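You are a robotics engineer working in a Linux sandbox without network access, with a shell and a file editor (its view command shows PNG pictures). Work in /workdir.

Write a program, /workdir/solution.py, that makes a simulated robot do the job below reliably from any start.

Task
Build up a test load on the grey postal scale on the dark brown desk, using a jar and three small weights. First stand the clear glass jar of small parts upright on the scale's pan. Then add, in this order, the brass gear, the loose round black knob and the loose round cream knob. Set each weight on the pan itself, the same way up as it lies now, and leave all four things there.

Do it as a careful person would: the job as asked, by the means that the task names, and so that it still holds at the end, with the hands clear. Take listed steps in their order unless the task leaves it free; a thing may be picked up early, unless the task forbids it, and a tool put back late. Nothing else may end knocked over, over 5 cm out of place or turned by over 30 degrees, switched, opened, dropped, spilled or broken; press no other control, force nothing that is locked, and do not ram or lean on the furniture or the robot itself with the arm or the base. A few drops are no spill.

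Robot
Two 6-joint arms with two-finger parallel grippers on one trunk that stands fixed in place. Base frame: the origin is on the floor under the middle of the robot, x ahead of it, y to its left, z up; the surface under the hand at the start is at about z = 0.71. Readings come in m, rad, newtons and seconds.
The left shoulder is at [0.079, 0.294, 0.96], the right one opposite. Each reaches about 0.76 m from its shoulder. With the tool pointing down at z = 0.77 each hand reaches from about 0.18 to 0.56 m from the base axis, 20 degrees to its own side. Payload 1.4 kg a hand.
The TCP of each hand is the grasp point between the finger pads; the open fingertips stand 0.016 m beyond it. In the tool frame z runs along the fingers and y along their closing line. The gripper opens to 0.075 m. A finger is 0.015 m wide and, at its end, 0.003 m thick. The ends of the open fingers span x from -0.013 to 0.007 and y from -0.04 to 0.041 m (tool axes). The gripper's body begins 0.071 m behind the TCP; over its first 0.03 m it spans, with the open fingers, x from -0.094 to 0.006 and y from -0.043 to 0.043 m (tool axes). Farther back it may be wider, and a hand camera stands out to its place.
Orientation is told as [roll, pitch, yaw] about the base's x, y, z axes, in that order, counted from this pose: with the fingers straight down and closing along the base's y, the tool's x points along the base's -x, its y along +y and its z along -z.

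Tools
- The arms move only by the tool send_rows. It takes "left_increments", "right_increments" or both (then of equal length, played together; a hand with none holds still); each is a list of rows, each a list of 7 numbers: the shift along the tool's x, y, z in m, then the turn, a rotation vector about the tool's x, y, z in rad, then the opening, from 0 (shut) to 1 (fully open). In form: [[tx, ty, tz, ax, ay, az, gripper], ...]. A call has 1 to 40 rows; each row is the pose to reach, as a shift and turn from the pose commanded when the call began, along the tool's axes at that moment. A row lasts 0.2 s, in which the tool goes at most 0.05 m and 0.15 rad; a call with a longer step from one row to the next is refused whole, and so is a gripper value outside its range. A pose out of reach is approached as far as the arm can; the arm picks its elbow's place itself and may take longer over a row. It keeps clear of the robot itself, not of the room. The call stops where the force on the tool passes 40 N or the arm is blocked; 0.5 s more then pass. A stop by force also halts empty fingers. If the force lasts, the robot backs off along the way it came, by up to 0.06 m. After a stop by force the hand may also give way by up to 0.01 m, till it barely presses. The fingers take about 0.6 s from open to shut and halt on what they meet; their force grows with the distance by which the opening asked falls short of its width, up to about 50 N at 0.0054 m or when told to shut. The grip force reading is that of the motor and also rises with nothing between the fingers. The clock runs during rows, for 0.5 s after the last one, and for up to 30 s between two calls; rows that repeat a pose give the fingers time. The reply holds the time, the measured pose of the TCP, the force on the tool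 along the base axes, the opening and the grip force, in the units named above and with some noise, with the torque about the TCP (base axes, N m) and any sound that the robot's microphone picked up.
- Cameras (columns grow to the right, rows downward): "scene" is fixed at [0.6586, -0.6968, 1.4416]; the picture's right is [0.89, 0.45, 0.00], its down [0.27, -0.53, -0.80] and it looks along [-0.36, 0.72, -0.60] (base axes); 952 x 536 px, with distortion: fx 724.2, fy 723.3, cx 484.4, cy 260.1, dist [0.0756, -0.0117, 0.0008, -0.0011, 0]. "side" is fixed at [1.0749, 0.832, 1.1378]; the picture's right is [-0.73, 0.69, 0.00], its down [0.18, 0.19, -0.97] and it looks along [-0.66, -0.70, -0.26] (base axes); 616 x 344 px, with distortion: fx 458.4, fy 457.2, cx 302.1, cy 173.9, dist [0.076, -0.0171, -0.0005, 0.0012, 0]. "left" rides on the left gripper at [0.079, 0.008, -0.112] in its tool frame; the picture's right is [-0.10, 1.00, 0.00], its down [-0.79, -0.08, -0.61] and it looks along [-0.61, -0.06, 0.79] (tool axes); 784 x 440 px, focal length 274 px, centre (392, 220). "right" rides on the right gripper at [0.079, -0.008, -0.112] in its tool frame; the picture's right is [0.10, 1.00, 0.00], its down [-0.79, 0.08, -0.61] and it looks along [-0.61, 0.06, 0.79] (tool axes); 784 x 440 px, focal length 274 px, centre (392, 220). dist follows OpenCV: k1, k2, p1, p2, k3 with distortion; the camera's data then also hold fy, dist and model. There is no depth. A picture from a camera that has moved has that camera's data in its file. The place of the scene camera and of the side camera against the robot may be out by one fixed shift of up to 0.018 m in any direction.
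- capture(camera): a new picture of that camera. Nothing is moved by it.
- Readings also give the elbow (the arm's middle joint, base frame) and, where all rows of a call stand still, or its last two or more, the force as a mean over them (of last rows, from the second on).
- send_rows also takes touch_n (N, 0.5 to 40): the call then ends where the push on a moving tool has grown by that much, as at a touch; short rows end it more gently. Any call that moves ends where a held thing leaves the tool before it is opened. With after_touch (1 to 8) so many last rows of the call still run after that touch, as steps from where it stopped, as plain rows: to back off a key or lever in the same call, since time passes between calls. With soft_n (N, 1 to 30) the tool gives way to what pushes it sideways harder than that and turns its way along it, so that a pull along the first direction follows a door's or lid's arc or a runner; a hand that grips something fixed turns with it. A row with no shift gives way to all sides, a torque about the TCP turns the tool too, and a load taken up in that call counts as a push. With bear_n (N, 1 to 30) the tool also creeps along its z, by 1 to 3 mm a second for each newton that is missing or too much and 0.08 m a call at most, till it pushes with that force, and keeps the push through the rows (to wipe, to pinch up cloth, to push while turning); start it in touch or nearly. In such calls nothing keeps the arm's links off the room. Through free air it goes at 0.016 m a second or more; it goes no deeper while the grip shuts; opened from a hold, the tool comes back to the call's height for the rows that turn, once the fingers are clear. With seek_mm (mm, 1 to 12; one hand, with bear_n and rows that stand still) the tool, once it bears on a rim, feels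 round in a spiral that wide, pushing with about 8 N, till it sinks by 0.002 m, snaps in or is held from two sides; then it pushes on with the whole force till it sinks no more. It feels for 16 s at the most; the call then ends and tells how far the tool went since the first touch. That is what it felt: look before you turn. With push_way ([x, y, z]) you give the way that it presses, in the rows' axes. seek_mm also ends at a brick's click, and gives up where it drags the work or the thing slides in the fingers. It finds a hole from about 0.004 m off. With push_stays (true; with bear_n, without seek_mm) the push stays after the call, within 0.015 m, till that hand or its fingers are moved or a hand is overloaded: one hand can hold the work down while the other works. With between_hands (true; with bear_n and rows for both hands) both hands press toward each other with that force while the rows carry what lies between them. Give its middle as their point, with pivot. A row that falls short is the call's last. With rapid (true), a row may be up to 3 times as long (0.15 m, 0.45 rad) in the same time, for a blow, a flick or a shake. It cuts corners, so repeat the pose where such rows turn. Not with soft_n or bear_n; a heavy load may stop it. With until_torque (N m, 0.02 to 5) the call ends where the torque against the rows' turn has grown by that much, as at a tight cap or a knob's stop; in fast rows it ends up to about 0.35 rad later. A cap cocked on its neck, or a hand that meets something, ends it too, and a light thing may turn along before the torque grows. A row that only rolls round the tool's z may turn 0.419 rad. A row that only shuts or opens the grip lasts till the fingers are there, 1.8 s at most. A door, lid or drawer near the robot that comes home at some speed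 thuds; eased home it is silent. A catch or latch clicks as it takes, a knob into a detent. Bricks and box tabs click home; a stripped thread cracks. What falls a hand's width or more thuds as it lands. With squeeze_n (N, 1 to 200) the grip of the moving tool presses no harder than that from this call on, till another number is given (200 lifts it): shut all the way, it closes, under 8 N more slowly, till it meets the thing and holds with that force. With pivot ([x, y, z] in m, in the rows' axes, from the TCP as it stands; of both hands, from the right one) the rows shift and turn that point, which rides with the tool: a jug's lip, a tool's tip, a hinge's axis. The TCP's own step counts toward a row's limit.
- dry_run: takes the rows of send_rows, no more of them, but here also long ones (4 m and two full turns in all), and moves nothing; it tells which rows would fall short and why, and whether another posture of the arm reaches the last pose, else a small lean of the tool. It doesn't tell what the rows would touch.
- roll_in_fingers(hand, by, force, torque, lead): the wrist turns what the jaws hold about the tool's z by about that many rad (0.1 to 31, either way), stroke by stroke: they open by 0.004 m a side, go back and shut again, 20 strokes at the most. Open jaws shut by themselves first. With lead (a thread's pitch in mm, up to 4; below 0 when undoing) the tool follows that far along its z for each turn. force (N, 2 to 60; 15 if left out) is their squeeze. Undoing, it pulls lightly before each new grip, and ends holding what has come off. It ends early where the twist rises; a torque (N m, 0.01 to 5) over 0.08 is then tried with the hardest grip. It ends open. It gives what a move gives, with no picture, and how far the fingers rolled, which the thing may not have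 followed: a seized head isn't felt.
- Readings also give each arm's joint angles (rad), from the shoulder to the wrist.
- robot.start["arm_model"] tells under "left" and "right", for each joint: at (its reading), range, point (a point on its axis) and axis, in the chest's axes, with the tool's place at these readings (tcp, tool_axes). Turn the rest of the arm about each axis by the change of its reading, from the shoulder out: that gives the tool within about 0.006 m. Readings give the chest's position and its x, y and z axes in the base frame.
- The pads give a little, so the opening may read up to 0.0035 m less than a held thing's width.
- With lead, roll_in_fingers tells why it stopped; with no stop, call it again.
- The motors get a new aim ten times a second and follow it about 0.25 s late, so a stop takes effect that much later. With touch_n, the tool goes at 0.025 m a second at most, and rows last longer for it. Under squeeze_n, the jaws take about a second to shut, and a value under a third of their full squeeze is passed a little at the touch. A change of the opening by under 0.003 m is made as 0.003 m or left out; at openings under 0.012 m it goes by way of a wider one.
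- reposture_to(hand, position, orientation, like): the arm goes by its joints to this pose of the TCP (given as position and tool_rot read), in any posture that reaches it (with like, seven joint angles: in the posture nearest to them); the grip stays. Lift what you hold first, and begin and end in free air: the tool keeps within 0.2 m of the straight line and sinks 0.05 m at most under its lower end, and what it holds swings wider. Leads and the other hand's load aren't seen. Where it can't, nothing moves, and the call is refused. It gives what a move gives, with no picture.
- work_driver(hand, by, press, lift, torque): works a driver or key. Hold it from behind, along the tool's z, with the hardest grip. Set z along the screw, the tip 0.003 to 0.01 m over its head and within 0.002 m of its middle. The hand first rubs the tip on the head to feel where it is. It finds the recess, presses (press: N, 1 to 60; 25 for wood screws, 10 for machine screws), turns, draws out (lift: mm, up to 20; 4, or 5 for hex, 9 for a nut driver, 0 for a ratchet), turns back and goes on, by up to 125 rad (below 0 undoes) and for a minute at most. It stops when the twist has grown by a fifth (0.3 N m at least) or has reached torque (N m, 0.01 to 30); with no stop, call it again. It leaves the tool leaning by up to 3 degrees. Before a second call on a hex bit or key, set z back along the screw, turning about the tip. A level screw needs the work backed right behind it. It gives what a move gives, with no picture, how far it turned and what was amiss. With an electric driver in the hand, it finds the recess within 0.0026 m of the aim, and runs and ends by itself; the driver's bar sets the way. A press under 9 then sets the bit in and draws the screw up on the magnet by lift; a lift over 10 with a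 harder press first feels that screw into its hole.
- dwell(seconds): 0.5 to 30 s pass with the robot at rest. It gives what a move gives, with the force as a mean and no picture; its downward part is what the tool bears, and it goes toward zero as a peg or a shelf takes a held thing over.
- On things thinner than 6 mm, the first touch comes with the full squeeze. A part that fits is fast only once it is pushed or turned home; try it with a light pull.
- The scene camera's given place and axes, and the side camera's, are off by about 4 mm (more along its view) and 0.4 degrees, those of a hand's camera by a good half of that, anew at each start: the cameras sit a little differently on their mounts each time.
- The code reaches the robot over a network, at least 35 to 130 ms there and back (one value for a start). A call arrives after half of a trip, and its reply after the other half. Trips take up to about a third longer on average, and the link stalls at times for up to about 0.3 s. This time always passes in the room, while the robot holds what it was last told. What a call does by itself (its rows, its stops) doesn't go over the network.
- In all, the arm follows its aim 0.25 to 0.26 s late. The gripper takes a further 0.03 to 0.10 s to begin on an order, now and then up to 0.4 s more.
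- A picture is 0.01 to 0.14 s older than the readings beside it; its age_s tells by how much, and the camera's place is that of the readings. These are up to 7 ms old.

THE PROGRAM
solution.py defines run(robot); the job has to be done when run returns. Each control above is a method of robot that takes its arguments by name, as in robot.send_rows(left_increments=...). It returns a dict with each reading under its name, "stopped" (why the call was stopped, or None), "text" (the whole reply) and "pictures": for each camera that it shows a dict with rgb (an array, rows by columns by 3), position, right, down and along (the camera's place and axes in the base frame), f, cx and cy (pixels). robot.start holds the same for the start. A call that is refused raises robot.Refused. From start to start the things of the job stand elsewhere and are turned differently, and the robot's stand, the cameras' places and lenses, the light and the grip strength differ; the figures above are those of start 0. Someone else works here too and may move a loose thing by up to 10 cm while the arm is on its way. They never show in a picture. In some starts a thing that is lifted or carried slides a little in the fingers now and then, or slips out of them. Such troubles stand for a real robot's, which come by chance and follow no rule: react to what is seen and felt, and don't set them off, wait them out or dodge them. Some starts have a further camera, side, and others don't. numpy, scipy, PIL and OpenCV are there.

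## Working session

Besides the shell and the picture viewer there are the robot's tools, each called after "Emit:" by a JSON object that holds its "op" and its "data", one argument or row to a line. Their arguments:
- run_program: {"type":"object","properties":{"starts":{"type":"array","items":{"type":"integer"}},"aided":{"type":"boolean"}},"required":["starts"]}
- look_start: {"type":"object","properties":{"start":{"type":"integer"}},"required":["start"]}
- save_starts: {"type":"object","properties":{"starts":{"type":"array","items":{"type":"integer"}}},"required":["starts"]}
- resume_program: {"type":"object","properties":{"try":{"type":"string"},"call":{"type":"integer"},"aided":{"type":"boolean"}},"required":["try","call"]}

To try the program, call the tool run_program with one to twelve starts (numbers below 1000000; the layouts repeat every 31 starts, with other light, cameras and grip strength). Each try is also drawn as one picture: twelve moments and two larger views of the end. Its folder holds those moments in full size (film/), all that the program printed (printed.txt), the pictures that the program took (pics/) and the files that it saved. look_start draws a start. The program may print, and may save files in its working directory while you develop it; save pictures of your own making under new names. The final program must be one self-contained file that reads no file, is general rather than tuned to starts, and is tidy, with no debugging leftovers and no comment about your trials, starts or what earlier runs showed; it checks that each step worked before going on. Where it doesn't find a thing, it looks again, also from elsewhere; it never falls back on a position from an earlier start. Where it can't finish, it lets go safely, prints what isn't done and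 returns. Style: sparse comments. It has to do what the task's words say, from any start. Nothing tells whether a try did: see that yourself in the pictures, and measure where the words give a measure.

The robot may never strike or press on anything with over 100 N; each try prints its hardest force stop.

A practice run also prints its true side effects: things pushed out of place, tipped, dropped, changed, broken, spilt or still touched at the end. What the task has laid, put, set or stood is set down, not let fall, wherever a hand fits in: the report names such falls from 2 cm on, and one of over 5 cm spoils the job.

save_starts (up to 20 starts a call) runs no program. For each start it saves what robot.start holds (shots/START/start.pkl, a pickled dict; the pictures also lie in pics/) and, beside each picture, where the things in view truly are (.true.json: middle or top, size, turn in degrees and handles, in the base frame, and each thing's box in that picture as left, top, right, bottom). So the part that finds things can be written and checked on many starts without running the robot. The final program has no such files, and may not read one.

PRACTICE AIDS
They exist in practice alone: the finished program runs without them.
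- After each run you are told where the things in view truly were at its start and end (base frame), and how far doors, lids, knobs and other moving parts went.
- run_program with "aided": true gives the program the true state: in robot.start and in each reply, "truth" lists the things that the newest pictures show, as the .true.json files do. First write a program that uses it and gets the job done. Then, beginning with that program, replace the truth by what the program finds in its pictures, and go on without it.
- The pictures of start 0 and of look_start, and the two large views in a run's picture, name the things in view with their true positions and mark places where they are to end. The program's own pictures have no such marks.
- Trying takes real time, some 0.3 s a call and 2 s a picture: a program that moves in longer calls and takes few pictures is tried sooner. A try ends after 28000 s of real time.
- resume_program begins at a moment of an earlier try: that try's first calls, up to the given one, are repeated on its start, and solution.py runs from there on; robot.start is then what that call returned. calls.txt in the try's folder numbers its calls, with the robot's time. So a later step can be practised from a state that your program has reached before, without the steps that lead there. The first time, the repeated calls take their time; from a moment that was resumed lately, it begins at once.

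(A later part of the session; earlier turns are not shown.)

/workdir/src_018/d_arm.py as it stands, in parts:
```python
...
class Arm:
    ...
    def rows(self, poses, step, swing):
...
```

Emit:
{"op": "run_program", "data": {
  "starts": [20,21,22,23,24,25,26,27,28,29,30]
}}

```text
start 20: the program ran to its end; ended at 150 s after 135 calls; force stops 0; side effects: none; picture: runs/019_start20/film.png
truly, at the start (base frame, m): parts jar middle [0.352, -0.318, 0.76], turned -32.0 degrees; postal scale pan top [0.53, -0.115, 0.751], turned 0.0 degrees; brass gear middle [0.437, 0.073, 0.719], turned -173.0 degrees; spare knob middle [0.324, -0.022, 0.721], turned -163.0 degrees; spare knob middle [0.321, -0.163, 0.721], turned -60.0 degrees; postal scale middle [0.53, -0.137, 0.73], turned 0.0 degrees; desk left writing slide middle [0.534, -0.05, 0.661], slid to 0.0 (shut 0.0, open 0.3)
truly, at the end (base frame, m): parts jar middle [0.576, -0.147, 0.801], turned 2.0 degrees; postal scale pan top [0.53, -0.115, 0.751], turned 0.0 degrees; brass gear middle [0.544, -0.077, 0.76], turned 180.0 degrees; spare knob middle [0.476, -0.071, 0.762], turned -180.0 degrees; spare knob middle [0.478, -0.159, 0.762], turned -101.0 degrees; gooseneck lamp power switch middle [0.314, 0.624, 0.961], turned to -0.0 degrees (shut 0.0, open 18.0); gooseneck lamp middle [0.253, 0.67, 1.122], turned 0.0 degrees; desk speaker volume knob middle [0.17, 0.675, 0.962], turned to 0.0 degrees (shut 0.0, open 180.0); desk speaker middle [0.19, 0.73, 1.03], turned -20.0 degrees; book middle [0.05, 0.4, 0.671], turned 3.0 degrees; stiff coiled cable middle [0.26, 0.7, 0.825], turned 140.0 degrees; stiff coiled cable middle [0.26, 0.7, 0.803], turned 70.0 degrees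; book middle [0.05, 0.4, 0.647], turned 0.0 degrees; stiff coiled cable middle [0.26, 0.7, 0.781], turned 0.0 degrees; wire spool middle [0.55, -0.46, 0.735], turned 0.0 degrees; book middle [0.03, 0.71, 0.85], turned 3.0 degrees
truly, parts that move: desk left writing slide slides from 0 (shut) to 300 (open) mm: 0 at the start, 0 to 0 on the way, 0 at the end; gooseneck lamp power switch turns from 0 (shut) to 18 (open) degrees: -0 at the start, -0 to -0 on the way, -0 at the end; desk speaker volume knob turns from 0 (shut) to 180 (open) degrees: 0 at the start, 0 to 0 on the way, 0 at the end; desk left top drawer slides from 0 (shut) to 380 (open) mm: 0 at the start, 0 to 0 on the way, 0 at the end
The jar, the gear and both knobs stand on the pan.

start 21: the program ran to its end; ended at 165 s after 159 calls; force stops 0; side effects: none; picture: runs/019_start21/film.png
truly, at the start (base frame, m): parts jar middle [0.596, -0.237, 0.76], turned -150.0 degrees; postal scale pan top [0.53, 0.016, 0.751], turned 0.0 degrees; brass gear middle [0.353, 0.143, 0.719], turned 147.0 degrees; spare knob middle [0.37, -0.068, 0.721], turned -60.0 degrees; spare knob middle [0.386, -0.218, 0.721], turned 53.0 degrees; postal scale middle [0.53, -0.006, 0.73], turned 0.0 degrees; desk left writing slide middle [0.534, 0.0, 0.661], slid to 0.0 (shut 0.0, open 0.3); wire spool middle [0.55, -0.329, 0.735], turned 0.0 degrees
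truly, at the end (base frame, m): parts jar middle [0.574, -0.014, 0.801], turned -135.0 degrees; postal scale pan top [0.53, 0.016, 0.751], turned 0.0 degrees; brass gear middle [0.545, 0.055, 0.76], turned 127.0 degrees; spare knob middle [0.477, 0.062, 0.762], turned -39.0 degrees; spare knob middle [0.479, -0.027, 0.762], turned 56.0 degrees; wire spool middle [0.55, -0.329, 0.735], turned 0.0 degrees; book middle [0.05, 0.45, 0.671], turned 3.0 degrees; book middle [0.05, 0.45, 0.647], turned 0.0 degrees; stiff coiled cable middle [0.26, 0.75, 0.825], turned 140.0 degrees; stiff coiled cable middle [0.26, 0.75, 0.803], turned 70.0 degrees
truly, parts that move: desk left writing slide slides from 0 (shut) to 300 (open) mm: 0 at the start, 0 to 0 on the way, 0 at the end; desk left top drawer slides from 0 (shut) to 380 (open) mm: 0 at the start, 0 to 0 on the way, 0 at the end
Setback: the jar has moved.
The jar, the gear and both knobs stand on the pan.

start 22: the program ran to its end; ended at 180 s after 156 calls; force stops 0; side effects: none; picture: runs/019_start22/film.png
truly, at the start (base frame, m): parts jar middle [0.564, -0.202, 0.76], turned -113.0 degrees; postal scale pan top [0.592, 0.035, 0.751], turned 0.0 degrees; brass gear middle [0.597, 0.221, 0.719], turned 9.0 degrees; spare knob middle [0.435, 0.074, 0.721], turned 46.0 degrees; spare knob middle [0.453, -0.187, 0.721], turned 169.0 degrees; postal scale middle [0.592, 0.013, 0.73], turned 0.0 degrees; bottle of cement middle [0.76, 0.09, 0.912], turned -90.0 degrees; bottle of ink middle [0.765, 0.045, 0.935], turned -90.0 degrees; desk left top drawer middle [0.504, 0.05, 0.557], slid to 0.0 (shut 0.0, open 0.38); wire spool middle [0.612, -0.31, 0.735], turned 0.0 degrees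; tin of flux middle [0.76, -0.025, 0.9], turned -90.0 degrees
truly, at the end (base frame, m): parts jar middle [0.615, 0.004, 0.801], turned -90.0 degrees; postal scale pan top [0.592, 0.035, 0.751], turned 0.0 degrees; brass gear middle [0.605, 0.076, 0.76], turned -40.0 degrees; spare knob middle [0.543, 0.08, 0.762], turned 53.0 degrees; spare knob middle [0.542, -0.007, 0.762], turned 167.0 degrees; book middle [0.05, 0.5, 0.671], turned 3.0 degrees; book middle [0.05, 0.5, 0.647], turned 0.0 degrees
truly, parts that move: desk left top drawer slides from 0 (shut) to 380 (open) mm: 0 at the start, 0 to 0 on the way, 0 at the end; desk left writing slide slides from 0 (shut) to 300 (open) mm: 0 at the start, 0 to 0 on the way, 0 at the end
Setback: the jar has moved.
The jar, the gear and both knobs stand on the pan.

start 23: the program ran to its end; ended at 171 s after 144 calls; force stops 0; side effects: none; picture: runs/019_start23/film.png
truly, at the start (base frame, m): parts jar middle [0.403, -0.334, 0.76], turned 59.0 degrees; postal scale pan top [0.48, -0.121, 0.751], turned 0.0 degrees; brass gear middle [0.428, 0.076, 0.719], turned 17.0 degrees; spare knob middle [0.291, -0.114, 0.721], turned 164.0 degrees; spare knob middle [0.288, -0.211, 0.721], turned 96.0 degrees; postal scale middle [0.48, -0.143, 0.73], turned 0.0 degrees; wire spool middle [0.5, -0.466, 0.735], turned 0.0 degrees; bottle of varnish middle [0.71, -0.24, 0.917], turned -90.0 degrees; oil pen middle [0.715, -0.19, 0.942], turned -90.0 degrees; tin of flux middle [0.71, -0.125, 0.9], turned -90.0 degrees; felt pen middle [0.72, -0.41, 0.966], turned 180.0 degrees; desk left top drawer middle [0.454, -0.05, 0.557], slid to 0.0 (shut 0.0, open 0.38); felt pen middle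 [0.745, -0.386, 0.966], turned 90.0 degrees; bottle of ink middle [0.715, -0.055, 0.935], turned -90.0 degrees; pen cup middle [0.745, -0.41, 0.925], turned 0.0 degrees; bottle of cement middle [0.71, -0.01, 0.912], turned -90.0 degrees
truly, at the end (base frame, m): parts jar middle [0.525, -0.155, 0.801], turned 81.0 degrees; postal scale pan top [0.48, -0.121, 0.751], turned 0.0 degrees; brass gear middle [0.496, -0.079, 0.76], turned -15.0 degrees; spare knob middle [0.43, -0.077, 0.762], turned 179.0 degrees; spare knob middle [0.432, -0.15, 0.762], turned 53.0 degrees; gooseneck lamp power switch middle [0.264, 0.624, 0.961], turned to -0.0 degrees (shut 0.0, open 18.0); gooseneck lamp middle [0.203, 0.67, 1.122], turned 0.0 degrees; wire spool middle [0.5, -0.466, 0.735], turned 0.0 degrees; stiff coiled cable middle [0.21, 0.7, 0.825], turned 140.0 degrees; postal scale middle [0.48, -0.143, 0.73], turned 0.0 degrees; stiff coiled cable middle [0.21, 0.7, 0.803], turned 70.0 degrees; stiff coiled cable middle [0.21, 0.7, 0.781], turned 0.0 degrees; book middle [0.0, 0.4, 0.671], turned 3.0 degrees; book middle [0.0, 0.4, 0.647], turned 0.0 degrees
truly, parts that move: desk left top drawer slides from 0 (shut) to 380 (open) mm: 0 at the start, 0 to 0 on the way, 0 at the end; gooseneck lamp power switch turns from 0 (shut) to 18 (open) degrees: -0 at the start, -0 to -0 on the way, -0 at the end; desk left writing slide slides from 0 (shut) to 300 (open) mm: 0 at the start, 0 to 0 on the way, 0 at the end; desk speaker volume knob turns from 0 (shut) to 180 (open) degrees: 0 at the start, 0 to 0 on the way, 0 at the end
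The jar, the gear and both knobs stand on the pan.

start 24: the program ran to its end; ended at 152 s after 146 calls; force stops 0; side effects: none; picture: runs/019_start24/film.png
truly, at the start (base frame, m): parts jar middle [0.507, -0.202, 0.76], turned -24.0 degrees; postal scale pan top [0.53, 0.025, 0.751], turned 0.0 degrees; brass gear middle [0.355, 0.118, 0.719], turned -109.0 degrees; spare knob middle [0.364, 0.011, 0.721], turned -66.0 degrees; spare knob middle [0.366, -0.181, 0.721], turned 76.0 degrees; postal scale middle [0.53, 0.003, 0.73], turned 0.0 degrees; desk left writing slide middle [0.534, -0.05, 0.661], slid to 0.0 (shut 0.0, open 0.3); wire spool middle [0.55, -0.32, 0.735], turned 0.0 degrees; desk left top drawer middle [0.504, -0.05, 0.557], slid to 0.0 (shut 0.0, open 0.38)
truly, at the end (base frame, m): parts jar middle [0.577, -0.005, 0.801], turned -7.0 degrees; postal scale pan top [0.53, 0.025, 0.751], turned 0.0 degrees; brass gear middle [0.544, 0.064, 0.76], turned -137.0 degrees; spare knob middle [0.478, 0.06, 0.762], turned -52.0 degrees; spare knob middle [0.481, -0.016, 0.762], turned 72.0 degrees; gooseneck lamp power switch middle [0.314, 0.624, 0.961], turned to -0.0 degrees (shut 0.0, open 18.0); gooseneck lamp middle [0.253, 0.67, 1.122], turned 0.0 degrees; desk microphone middle [0.05, 0.67, 1.086], turned 30.0 degrees; desk speaker middle [0.19, 0.73, 1.03], turned -20.0 degrees; book middle [0.05, 0.4, 0.671], turned 3.0 degrees; stiff coiled cable middle [0.26, 0.7, 0.825], turned 140.0 degrees; wire spool middle [0.55, -0.32, 0.735], turned 0.0 degrees; stiff coiled cable middle [0.26, 0.7, 0.803], turned 70.0 degrees; book middle [0.05, 0.4, 0.647], turned 0.0 degrees; stiff coiled cable middle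 [0.26, 0.7, 0.781], turned 0.0 degrees; book middle [0.03, 0.71, 0.85], turned 3.0 degrees
truly, parts that move: desk left writing slide slides from 0 (shut) to 300 (open) mm: 0 at the start, 0 to 0 on the way, 0 at the end; desk left top drawer slides from 0 (shut) to 380 (open) mm: 0 at the start, 0 to 0 on the way, 0 at the end; gooseneck lamp power switch turns from 0 (shut) to 18 (open) degrees: -0 at the start, -0 to -0 on the way, -0 at the end; desk left file drawer slides from 0 (shut) to 400 (open) mm: 0 at the start, 0 to 0 on the way, 0 at the end
The jar, the gear and both knobs stand on the pan.

start 25: the program ran to its end; ended at 154 s after 139 calls; force stops 0; side effects: none; picture: runs/019_start25/film.png
truly, at the start (base frame, m): parts jar middle [0.483, -0.516, 0.76], turned -91.0 degrees; postal scale pan top [0.58, -0.209, 0.751], turned 0.0 degrees; brass gear middle [0.382, -0.117, 0.719], turned -65.0 degrees; spare knob middle [0.45, -0.269, 0.721], turned -107.0 degrees; spare knob middle [0.376, -0.307, 0.721], turned 131.0 degrees; wire spool middle [0.6, -0.554, 0.735], turned 0.0 degrees; postal scale middle [0.58, -0.231, 0.73], turned 0.0 degrees; desk left writing slide middle [0.584, 0.0, 0.661], slid to 0.0 (shut 0.0, open 0.3)
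truly, at the end (base frame, m): parts jar middle [0.626, -0.241, 0.801], turned -58.0 degrees; postal scale pan top [0.58, -0.209, 0.751], turned 0.0 degrees; brass gear middle [0.597, -0.169, 0.76], turned -116.0 degrees; spare knob middle [0.531, -0.173, 0.762], turned -96.0 degrees; spare knob middle [0.527, -0.252, 0.762], turned 140.0 degrees; gooseneck lamp power switch middle [0.364, 0.674, 0.961], turned to -0.0 degrees (shut 0.0, open 18.0); gooseneck lamp middle [0.303, 0.72, 1.122], turned 0.0 degrees; desk microphone middle [0.1, 0.72, 1.086], turned 30.0 degrees; stiff coiled cable middle [0.31, 0.75, 0.825], turned 140.0 degrees; postal scale middle [0.58, -0.231, 0.73], turned 0.0 degrees
truly, parts that move: desk left writing slide slides from 0 (shut) to 300 (open) mm: 0 at the start, 0 to 0 on the way, 0 at the end; gooseneck lamp power switch turns from 0 (shut) to 18 (open) degrees: -0 at the start, -0 to -0 on the way, -0 at the end; desk lamp power switch turns from 0 (shut) to 18 (open) degrees: -0 at the start, -0 to -0 on the way, -0 at the end; desk left top drawer slides from 0 (shut) to 380 (open) mm: 0 at the start, 0 to 0 on the way, 0 at the end
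The jar, the gear and both knobs stand on the pan.

start 26: the program ran to its end; ended at 166 s after 150 calls; force stops 0; side effects: none; picture: runs/019_start26/film.png
truly, at the start (base frame, m): parts jar middle [0.406, -0.234, 0.76], turned 97.0 degrees; postal scale pan top [0.48, 0.004, 0.751], turned 0.0 degrees; brass gear middle [0.259, 0.097, 0.719], turned 68.0 degrees; spare knob middle [0.35, -0.055, 0.721], turned 150.0 degrees; spare knob middle [0.283, -0.257, 0.721], turned 148.0 degrees; wire spool middle [0.5, -0.341, 0.735], turned 0.0 degrees; postal scale middle [0.48, -0.018, 0.73], turned 0.0 degrees; desk left writing slide middle [0.484, -0.05, 0.661], slid to 0.0 (shut 0.0, open 0.3); bottle of varnish middle [0.71, -0.24, 0.917], turned -90.0 degrees; oil pen middle [0.715, -0.19, 0.942], turned -90.0 degrees; tin of flux middle [0.71, -0.125, 0.9], turned -90.0 degrees; bottle of ink middle [0.715, -0.055, 0.935], turned -90.0 degrees; bottle of cement middle [0.71, -0.01, 0.912], turned -90.0 degrees; desk left top drawer middle [0.454, -0.05, 0.557], slid to 0.0 (shut 0.0, open 0.38)
truly, at the end (base frame, m): parts jar middle [0.524, -0.027, 0.801], turned 115.0 degrees; postal scale pan top [0.48, 0.004, 0.751], turned 0.0 degrees; brass gear middle [0.495, 0.043, 0.76], turned 77.0 degrees; spare knob middle [0.428, 0.039, 0.762], turned -178.0 degrees; spare knob middle [0.429, -0.038, 0.762], turned 127.0 degrees; gooseneck lamp power switch middle [0.264, 0.624, 0.961], turned to -0.0 degrees (shut 0.0, open 18.0); gooseneck lamp middle [0.203, 0.67, 1.122], turned 0.0 degrees; desk speaker volume knob middle [0.12, 0.675, 0.962], turned to 0.0 degrees (shut 0.0, open 180.0); wire spool middle [0.5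, -0.341, 0.735], turned 0.0 degrees; stiff coiled cable middle [0.21, 0.7, 0.825], turned 140.0 degrees; desk speaker middle [0.14, 0.73, 1.03], turned -20.0 degrees; desk microphone middle [0.0, 0.67, 1.086], turned 30.0 degrees; stiff coiled cable middle [0.21, 0.7, 0.803], turned 70.0 degrees; stiff coiled cable middle [0.21, 0.7, 0.781], turned 0.0 degrees
truly, parts that move: desk left writing slide slides from 0 (shut) to 300 (open) mm: 0 at the start, 0 to 0 on the way, 0 at the end; desk left top drawer slides from 0 (shut) to 380 (open) mm: 0 at the start, 0 to 0 on the way, 0 at the end; gooseneck lamp power switch turns from 0 (shut) to 18 (open) degrees: -0 at the start, -0 to -0 on the way, -0 at the end; desk speaker volume knob turns from 0 (shut) to 180 (open) degrees: 0 at the start, 0 to 0 on the way, 0 at the end
Setback: the cream knob is no longer where it was.
The jar, the gear and both knobs stand on the pan.

start 27: the program ran to its end; ended at 171 s after 149 calls; force stops 0; side effects: none; picture: runs/019_start27/film.png
truly, at the start (base frame, m): parts jar middle [0.596, -0.259, 0.76], turned -26.0 degrees; postal scale pan top [0.548, -0.065, 0.751], turned 0.0 degrees; brass gear middle [0.513, 0.088, 0.719], turned 44.0 degrees; spare knob middle [0.416, -0.017, 0.721], turned -65.0 degrees; spare knob middle [0.347, -0.214, 0.721], turned -97.0 degrees; desk left writing slide middle [0.484, -0.05, 0.661], slid to 0.0 (shut 0.0, open 0.3); postal scale middle [0.548, -0.087, 0.73], turned 0.0 degrees; wire spool middle [0.568, -0.41, 0.735], turned 0.0 degrees
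truly, at the end (base frame, m): parts jar middle [0.594, -0.096, 0.801], turned -7.0 degrees; postal scale pan top [0.548, -0.065, 0.751], turned 0.0 degrees; brass gear middle [0.56, -0.026, 0.76], turned 17.0 degrees; spare knob middle [0.495, -0.018, 0.762], turned -102.0 degrees; spare knob middle [0.499, -0.096, 0.762], turned -120.0 degrees; gooseneck lamp power switch middle [0.264, 0.624, 0.961], turned to -0.0 degrees (shut 0.0, open 18.0); gooseneck lamp middle [0.203, 0.67, 1.122], turned 0.0 degrees; stiff coiled cable middle [0.21, 0.7, 0.825], turned 140.0 degrees; desk speaker middle [0.14, 0.73, 1.03], turned -20.0 degrees; desk microphone middle [0.0, 0.67, 1.086], turned 30.0 degrees; stiff coiled cable middle [0.21, 0.7, 0.803], turned 70.0 degrees; stiff coiled cable middle [0.21, 0.7, 0.781], turned 0.0 degrees; book middle [0.0, 0.4, 0.671], turned 3.0 degrees; wire spool middle [0.568, -0.41, 0.735], turned 0.0 degrees; book middle [0.0, 0.4, 0.647], turned 0.0 degrees
truly, parts that move: desk left writing slide slides from 0 (shut) to 300 (open) mm: 0 at the start, 0 to 0 on the way, 0 at the end; gooseneck lamp power switch turns from 0 (shut) to 18 (open) degrees: -0 at the start, -0 to -0 on the way, -0 at the end; desk left top drawer slides from 0 (shut) to 380 (open) mm: 0 at the start, 0 to 0 on the way, 0 at the end
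The jar, the gear and both knobs stand on the pan.

start 28: the program ran to its end; ended at 192 s after 171 calls; force stops 0; side effects: none; picture: runs/019_start28/film.png
truly, at the start (base frame, m): parts jar middle [0.433, -0.401, 0.76], turned 160.0 degrees; postal scale pan top [0.546, -0.065, 0.751], turned 0.0 degrees; brass gear middle [0.44, 0.105, 0.719], turned 87.0 degrees; spare knob middle [0.348, -0.139, 0.721], turned -167.0 degrees; spare knob middle [0.381, -0.305, 0.721], turned -103.0 degrees; postal scale middle [0.546, -0.087, 0.73], turned 0.0 degrees; desk left writing slide middle [0.584, -0.05, 0.661], slid to 0.0 (shut 0.0, open 0.3); wire spool middle [0.566, -0.41, 0.735], turned 0.0 degrees; office chair seat middle [-0.135, -0.65, 0.744], turned to -0.0 degrees (shut 0.0, open 360.0)
truly, at the end (base frame, m): parts jar middle [0.593, -0.095, 0.801], turned -165.0 degrees; postal scale pan top [0.546, -0.065, 0.751], turned 0.0 degrees; brass gear middle [0.559, -0.026, 0.76], turned 103.0 degrees; spare knob middle [0.494, -0.03, 0.762], turned -164.0 degrees; spare knob middle [0.497, -0.108, 0.762], turned -94.0 degrees; gooseneck lamp power switch middle [0.364, 0.624, 0.961], turned to -0.0 degrees (shut 0.0, open 18.0); gooseneck lamp middle [0.303, 0.67, 1.122], turned 0.0 degrees; book middle [0.1, 0.4, 0.671], turned 3.0 degrees; book middle [0.1, 0.4, 0.647], turned 0.0 degrees; stiff coiled cable middle [0.31, 0.7, 0.825], turned 140.0 degrees; stiff coiled cable middle [0.31, 0.7, 0.803], turned 70.0 degrees; wire spool middle [0.566, -0.41, 0.735], turned 0.0 degrees; stiff coiled cable middle [0.31, 0.7, 0.781], turned 0.0 degrees; book middle [0.08, 0.71, 0.85], turned 3.0 degrees; book middle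 [0.08, 0.71, 0.827], turned 1.0 degrees; book middle [0.08, 0.71, 0.804], turned -3.0 degrees
truly, parts that move: desk left writing slide slides from 0 (shut) to 300 (open) mm: 0 at the start, 0 to 0 on the way, 0 at the end; office chair seat turns from 0 (shut) to 360 (open) degrees: -0 at the start, -0 to -0 on the way, -0 at the end; gooseneck lamp power switch turns from 0 (shut) to 18 (open) degrees: -0 at the start, -0 to -0 on the way, -0 at the end; desk left top drawer slides from 0 (shut) to 380 (open) mm: 0 at the start, 0 to 0 on the way, 0 at the end
Setback: the gear is no longer where it was.
The jar, the gear and both knobs stand on the pan.

start 29: the program ran to its end; ended at 180 s after 165 calls; force stops 0; side effects: none; picture: runs/019_start29/film.png
truly, at the start (base frame, m): parts jar middle [0.648, -0.222, 0.76], turned -24.0 degrees; postal scale pan top [0.599, 0.035, 0.751], turned 0.0 degrees; brass gear middle [0.57, 0.225, 0.719], turned -91.0 degrees; spare knob middle [0.41, -0.077, 0.721], turned 23.0 degrees; spare knob middle [0.476, -0.134, 0.721], turned 100.0 degrees; desk left writing slide middle [0.534, 0.05, 0.661], slid to 0.0 (shut 0.0, open 0.3); postal scale middle [0.599, 0.013, 0.73], turned 0.0 degrees; desk left top drawer middle [0.504, 0.05, 0.557], slid to 0.0 (shut 0.0, open 0.38); bottle of cement middle [0.76, 0.09, 0.912], turned -90.0 degrees; bottle of ink middle [0.765, 0.045, 0.935], turned -90.0 degrees
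truly, at the end (base frame, m): parts jar middle [0.617, 0.005, 0.801], turned -17.0 degrees; postal scale pan top [0.599, 0.035, 0.751], turned 0.0 degrees; brass gear middle [0.613, 0.075, 0.76], turned -133.0 degrees; spare knob middle [0.55, 0.079, 0.762], turned 38.0 degrees; spare knob middle [0.548, -0.006, 0.762], turned 93.0 degrees; gooseneck lamp power switch middle [0.314, 0.724, 0.961], turned to -0.0 degrees (shut 0.0, open 18.0); book middle [0.05, 0.5, 0.671], turned 3.0 degrees; book middle [0.05, 0.5, 0.647], turned 0.0 degrees; gooseneck lamp middle [0.253, 0.77, 1.122], turned 0.0 degrees; desk speaker volume knob middle [0.17, 0.775, 0.962], turned to 0.0 degrees (shut 0.0, open 180.0)
truly, parts that move: desk left writing slide slides from 0 (shut) to 300 (open) mm: 0 at the start, 0 to 0 on the way, 0 at the end; desk left top drawer slides from 0 (shut) to 380 (open) mm: 0 at the start, 0 to 0 on the way, 0 at the end; gooseneck lamp power switch turns from 0 (shut) to 18 (open) degrees: -0 at the start, -0 to -0 on the way, -0 at the end; desk left file drawer slides from 0 (shut) to 400 (open) mm: 0 at the start, 0 to 0 on the way, 0 at the end; desk speaker volume knob turns from 0 (shut) to 180 (open) degrees: 0 at the start, 0 to 0 on the way, 0 at the end
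Setback: the black knob has moved.
The jar, the gear and both knobs stand on the pan.

start 30: the program ran to its end; ended at 177 s after 150 calls; force stops 0; side effects: none; picture: runs/019_start30/film.png
truly, at the start (base frame, m): parts jar middle [0.355, -0.358, 0.76], turned -131.0 degrees; postal scale pan top [0.494, -0.065, 0.751], turned 0.0 degrees; brass gear middle [0.309, 0.106, 0.719], turned -85.0 degrees; spare knob middle [0.36, -0.09, 0.721], turned 53.0 degrees; spare knob middle [0.361, -0.27, 0.721], turned -48.0 degrees; postal scale middle [0.494, -0.087, 0.73], turned 0.0 degrees; wire spool middle [0.514, -0.41, 0.735], turned 0.0 degrees; desk left writing slide middle [0.534, -0.05, 0.661], slid to 0.0 (shut 0.0, open 0.3); bottle of varnish middle [0.76, -0.24, 0.917], turned -90.0 degrees; oil pen middle [0.765, -0.19, 0.942], turned -90.0 degrees
truly, at the end (base frame, m): parts jar middle [0.539, -0.097, 0.801], turned -83.0 degrees; postal scale pan top [0.494, -0.065, 0.751], turned 0.0 degrees; brass gear middle [0.508, -0.025, 0.76], turned -89.0 degrees; spare knob middle [0.443, -0.031, 0.762], turned 82.0 degrees; spare knob middle [0.443, -0.109, 0.762], turned -44.0 degrees; wire spool middle [0.514, -0.41, 0.735], turned 0.0 degrees; postal scale middle [0.494, -0.088, 0.73], turned 0.0 degrees
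truly, parts that move: desk left writing slide slides from 0 (shut) to 300 (open) mm: 0 at the start, 0 to 0 on the way, 0 at the end; desk left top drawer slides from 0 (shut) to 380 (open) mm: 0 at the start, 0 to 0 on the way, 0 at the end; desk left file drawer slides from 0 (shut) to 400 (open) mm: 0 at the start, 0 to 0 on the way, 0 at the end; gooseneck lamp power switch turns from 0 (shut) to 18 (open) degrees: -0 at the start, -0 to -0 on the way, -0 at the end
The jar, the gear and both knobs stand on the pan.
```

```bash
cd /workdir && ls runs | grep '^019' && ls runs/019_start20 && cat m.py && wc -l solution.py && python -c "
from PIL import Image
im=Image.open('runs/019_start20/film.png');print(im.size)"
```

```text
019_start20
019_start21
019_start22
019_start23
019_start24
019_start25
019_start26
019_start27
019_start28
019_start29
019_start30
calls.txt
film
film.png
pics
printed.txt
solution.py
import sys,cv2,numpy as np
n=int(sys.argv[1]);W=int(sys.argv[2]);ims=[]
for f in sys.argv[3:]:
    im=cv2.resize(cv2.imread(f),(W,W*9//16),interpolation=cv2.INTER_AREA);cv2.putText(im,f[-40:],(5,15),0,0.45,(0,255,255),1);ims.append(im)
while len(ims)%n: ims.append(ims[0]*0)
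cv2.imwrite('v/a.jpg',np.vstack([np.hstack(ims[i:i+n]) for i in range(0,len(ims),n)]))
1118 solution.py
(1280, 1000)
```

```bash
cd /workdir && cmp solution.py runs/019_start20/solution.py && echo same; ls runs/019_start20/film runs/019_start20/pics | head -80; for s in $(seq 20 30); do echo "== $s"; cat runs/019_start$s/printed.txt; done
```

```text
same
runs/019_start20/film:
00_0s.png
01_13s.png
02_30s.png
03_42s.png
04_55s.png
05_66s.png
06_85s.png
07_95s.png
08_107s.png
09_120s.png
10_142s.png
11_150s.png

runs/019_start20/pics:
000_left.json
000_left.png
000_right.json
000_right.png
000_scene.json
000_scene.png
000_side.json
000_side.png
003_left.json
003_left.png
006_left.json
006_left.png
010_right.json
010_right.png
012_right.json
012_right.png
017_right.json
017_right.png
019_right.json
019_right.png
024_right.json
024_right.png
028_right.json
028_right.png
031_right.json
031_right.png
033_right.json
033_right.png
036_right.json
036_right.png
038_right.json
038_right.png
042_right.json
042_right.png
049_right.json
049_right.png
050_right.json
050_right.png
056_left.json
056_left.png
059_left.json
059_left.png
062_left.json
062_left.png
066_left.json
066_left.png
069_left.json
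069_left.png
071_left.json
071_left.png
073_left.json
073_left.png
076_left.json
076_left.png
083_left.json
083_left.png
085_left.json
085_left.png
091_right.json
091_right.png
095_right.json
095_right.png
097_right.json
097_right.png
102_right.json
== 20
The jar, the gear and both knobs stand on the pan.
== 21
Setback: the jar has moved.
The jar, the gear and both knobs stand on the pan.
== 22
Setback: the jar has moved.
The jar, the gear and both knobs stand on the pan.
== 23
The jar, the gear and both knobs stand on the pan.
== 24
The jar, the gear and both knobs stand on the pan.
== 25
The jar, the gear and both knobs stand on the pan.
== 26
Setback: the cream knob is no longer where it was.
The jar, the gear and both knobs stand on the pan.
== 27
The jar, the gear and both knobs stand on the pan.
== 28
Setback: the gear is no longer where it was.
The jar, the gear and both knobs stand on the pan.
== 29
Setback: the black knob has moved.
The jar, the gear and both knobs stand on the pan.
== 30
The jar, the gear and both knobs stand on the pan.
```

View /workdir/runs/019_start20/film.png

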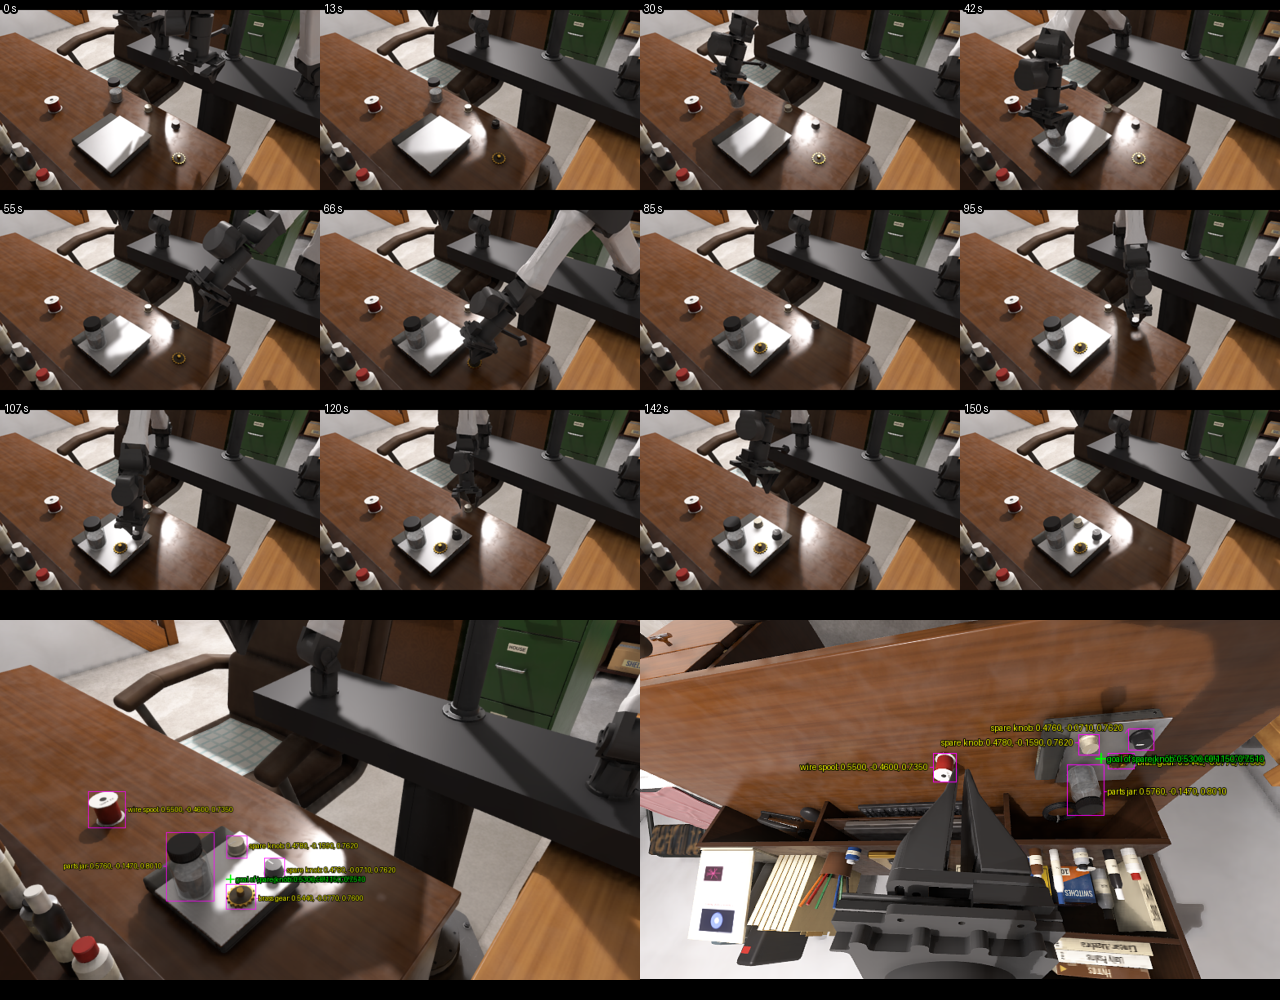

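```bash
cd /workdir && python - <<'E'
import cv2,numpy as np,glob
tiles=[];rows=[]
for s in range(20,31):
    d=f'runs/019_start{s}'
    F=cv2.imread(d+'/film.png')[620:980,0:640]
    m=(F[...,1]>230)&(F[...,0]<40)&(F[...,2]<40)
    ys,xs=np.nonzero(m)
    fs=sorted(glob.glob(d+'/film/*.png'))
    im=cv2.imread(fs[-1]);k=im.shape[1]/640
    cx=int((xs.min()+4)*k);cy=int(np.median(ys)*k)-int(10*k)
    def crop(im,r):
        p=cv2.copyMakeBorder(im,r,r,r,r,cv2.BORDER_CONSTANT)
        return p[cy:cy+2*r,cx:cx+2*r]
    t=cv2.resize(crop(im,int(95*k)),(400,400),interpolation=cv2.INTER_CUBIC);cv2.putText(t,str(s),(5,20),0,0.7,(0,255,255),2);tiles.append(t)
    r=np.hstack([cv2.resize(crop(cv2.imread(f),int(95*k)),(180,180),interpolation=cv2.INTER_AREA) for f in fs[3:]]);cv2.putText(r,str(s),(5,20),0,0.7,(0,255,255),2);rows.append(r)
tiles.append(tiles[0]*0)
cv2.imwrite('v/end019.png',np.vstack([np.hstack(tiles[i:i+4]) for i in range(0,12,4)]))
cv2.imwrite('v/order019a.png',np.vstack(rows[:6]));cv2.imwrite('v/order019b.png',np.vstack(rows[6:]))
E
```

```text
(no output)
```

View /workdir/v/end019.png

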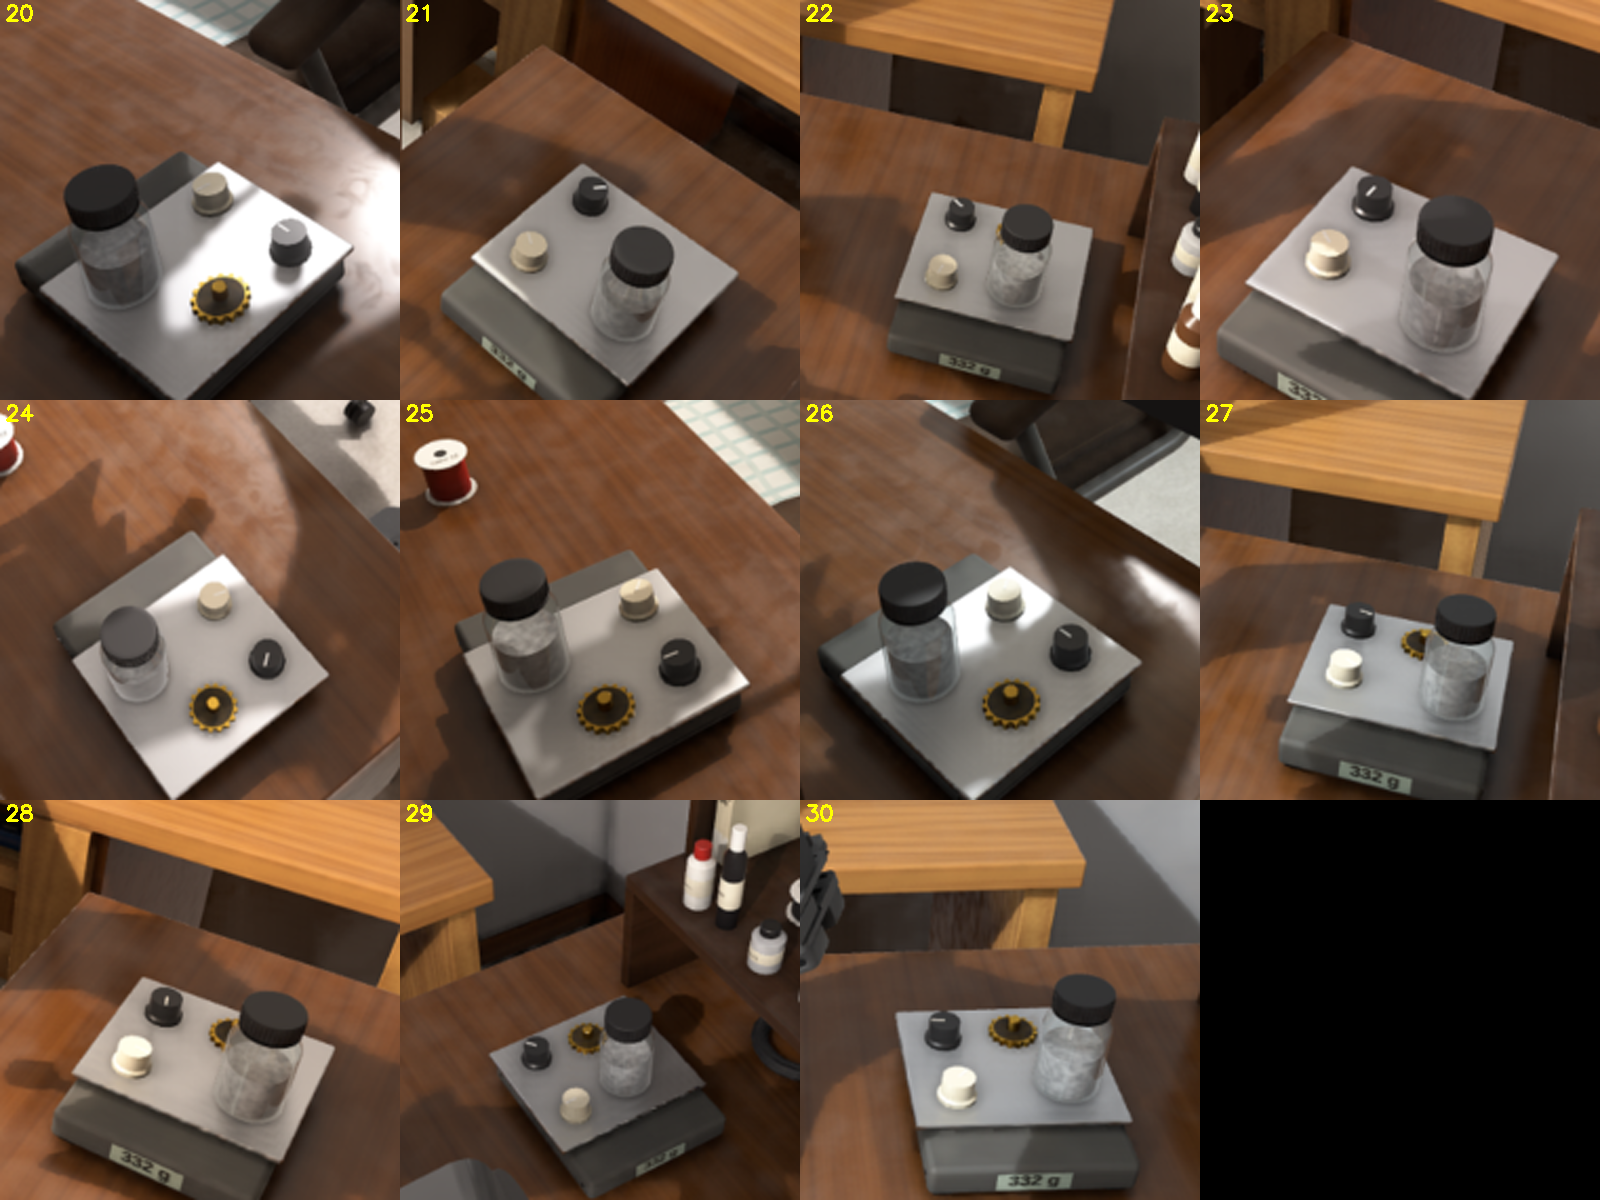

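View /workdir/v/order019a.png

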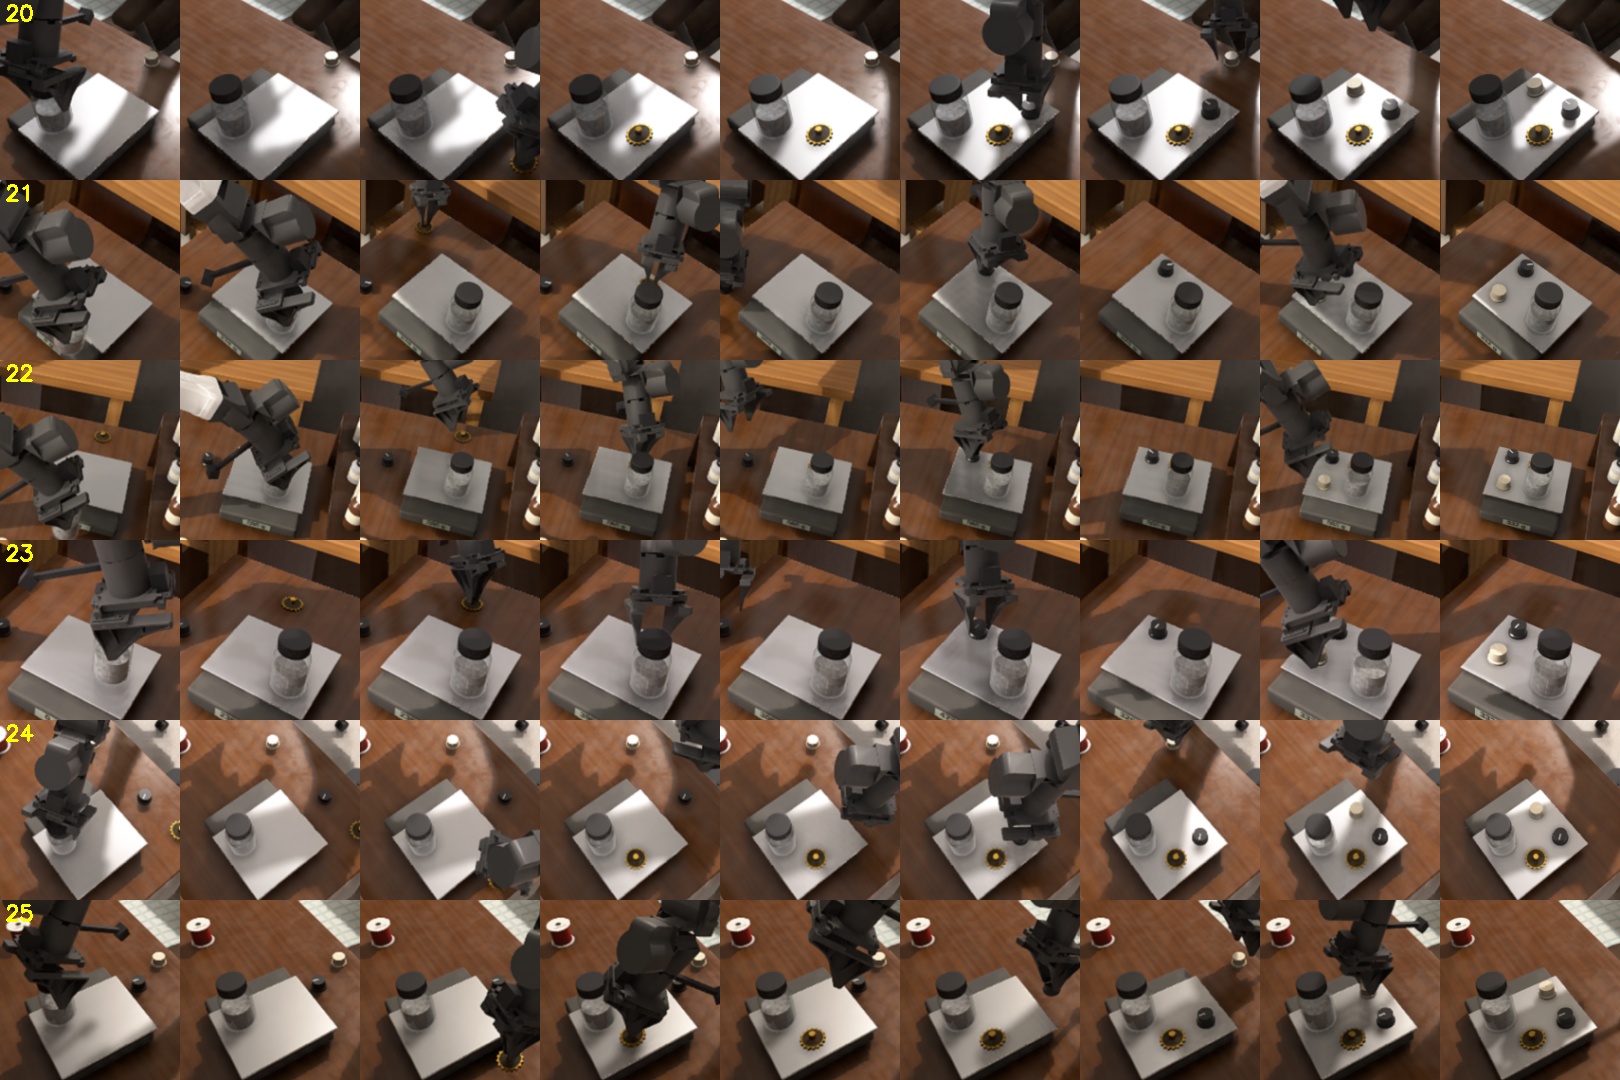

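View /workdir/v/order019b.png

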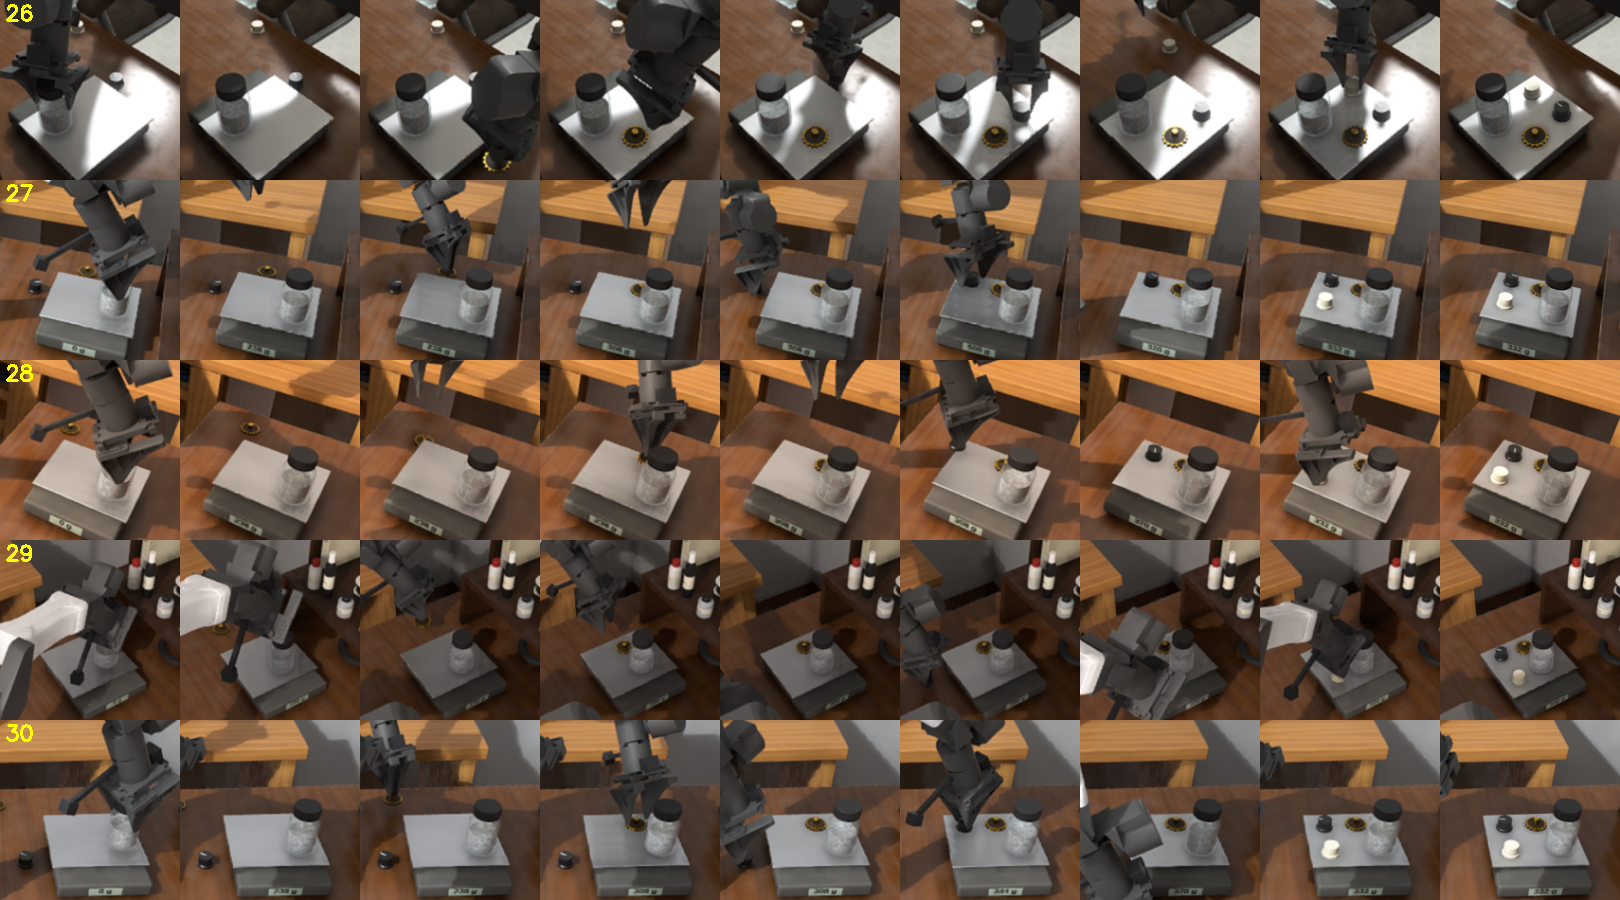

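```bash
cd /workdir && F=""; for s in 21 22 23 27 28; do F="$F $(ls runs/019_start$s/pics/*_left.png runs/019_start$s/pics/*_right.png | sort | tail -1)"; done; echo $F; python m.py 2 784 $F; grep -nE "open\(|imread|imwrite|pickle|truth|np\.load" solution.py; python -m py_compile solution.py && echo ok
```

```text
runs/019_start21/pics/183_left.png runs/019_start22/pics/180_left.png runs/019_start23/pics/169_left.png runs/019_start27/pics/174_left.png runs/019_start28/pics/197_left.png
ok
```

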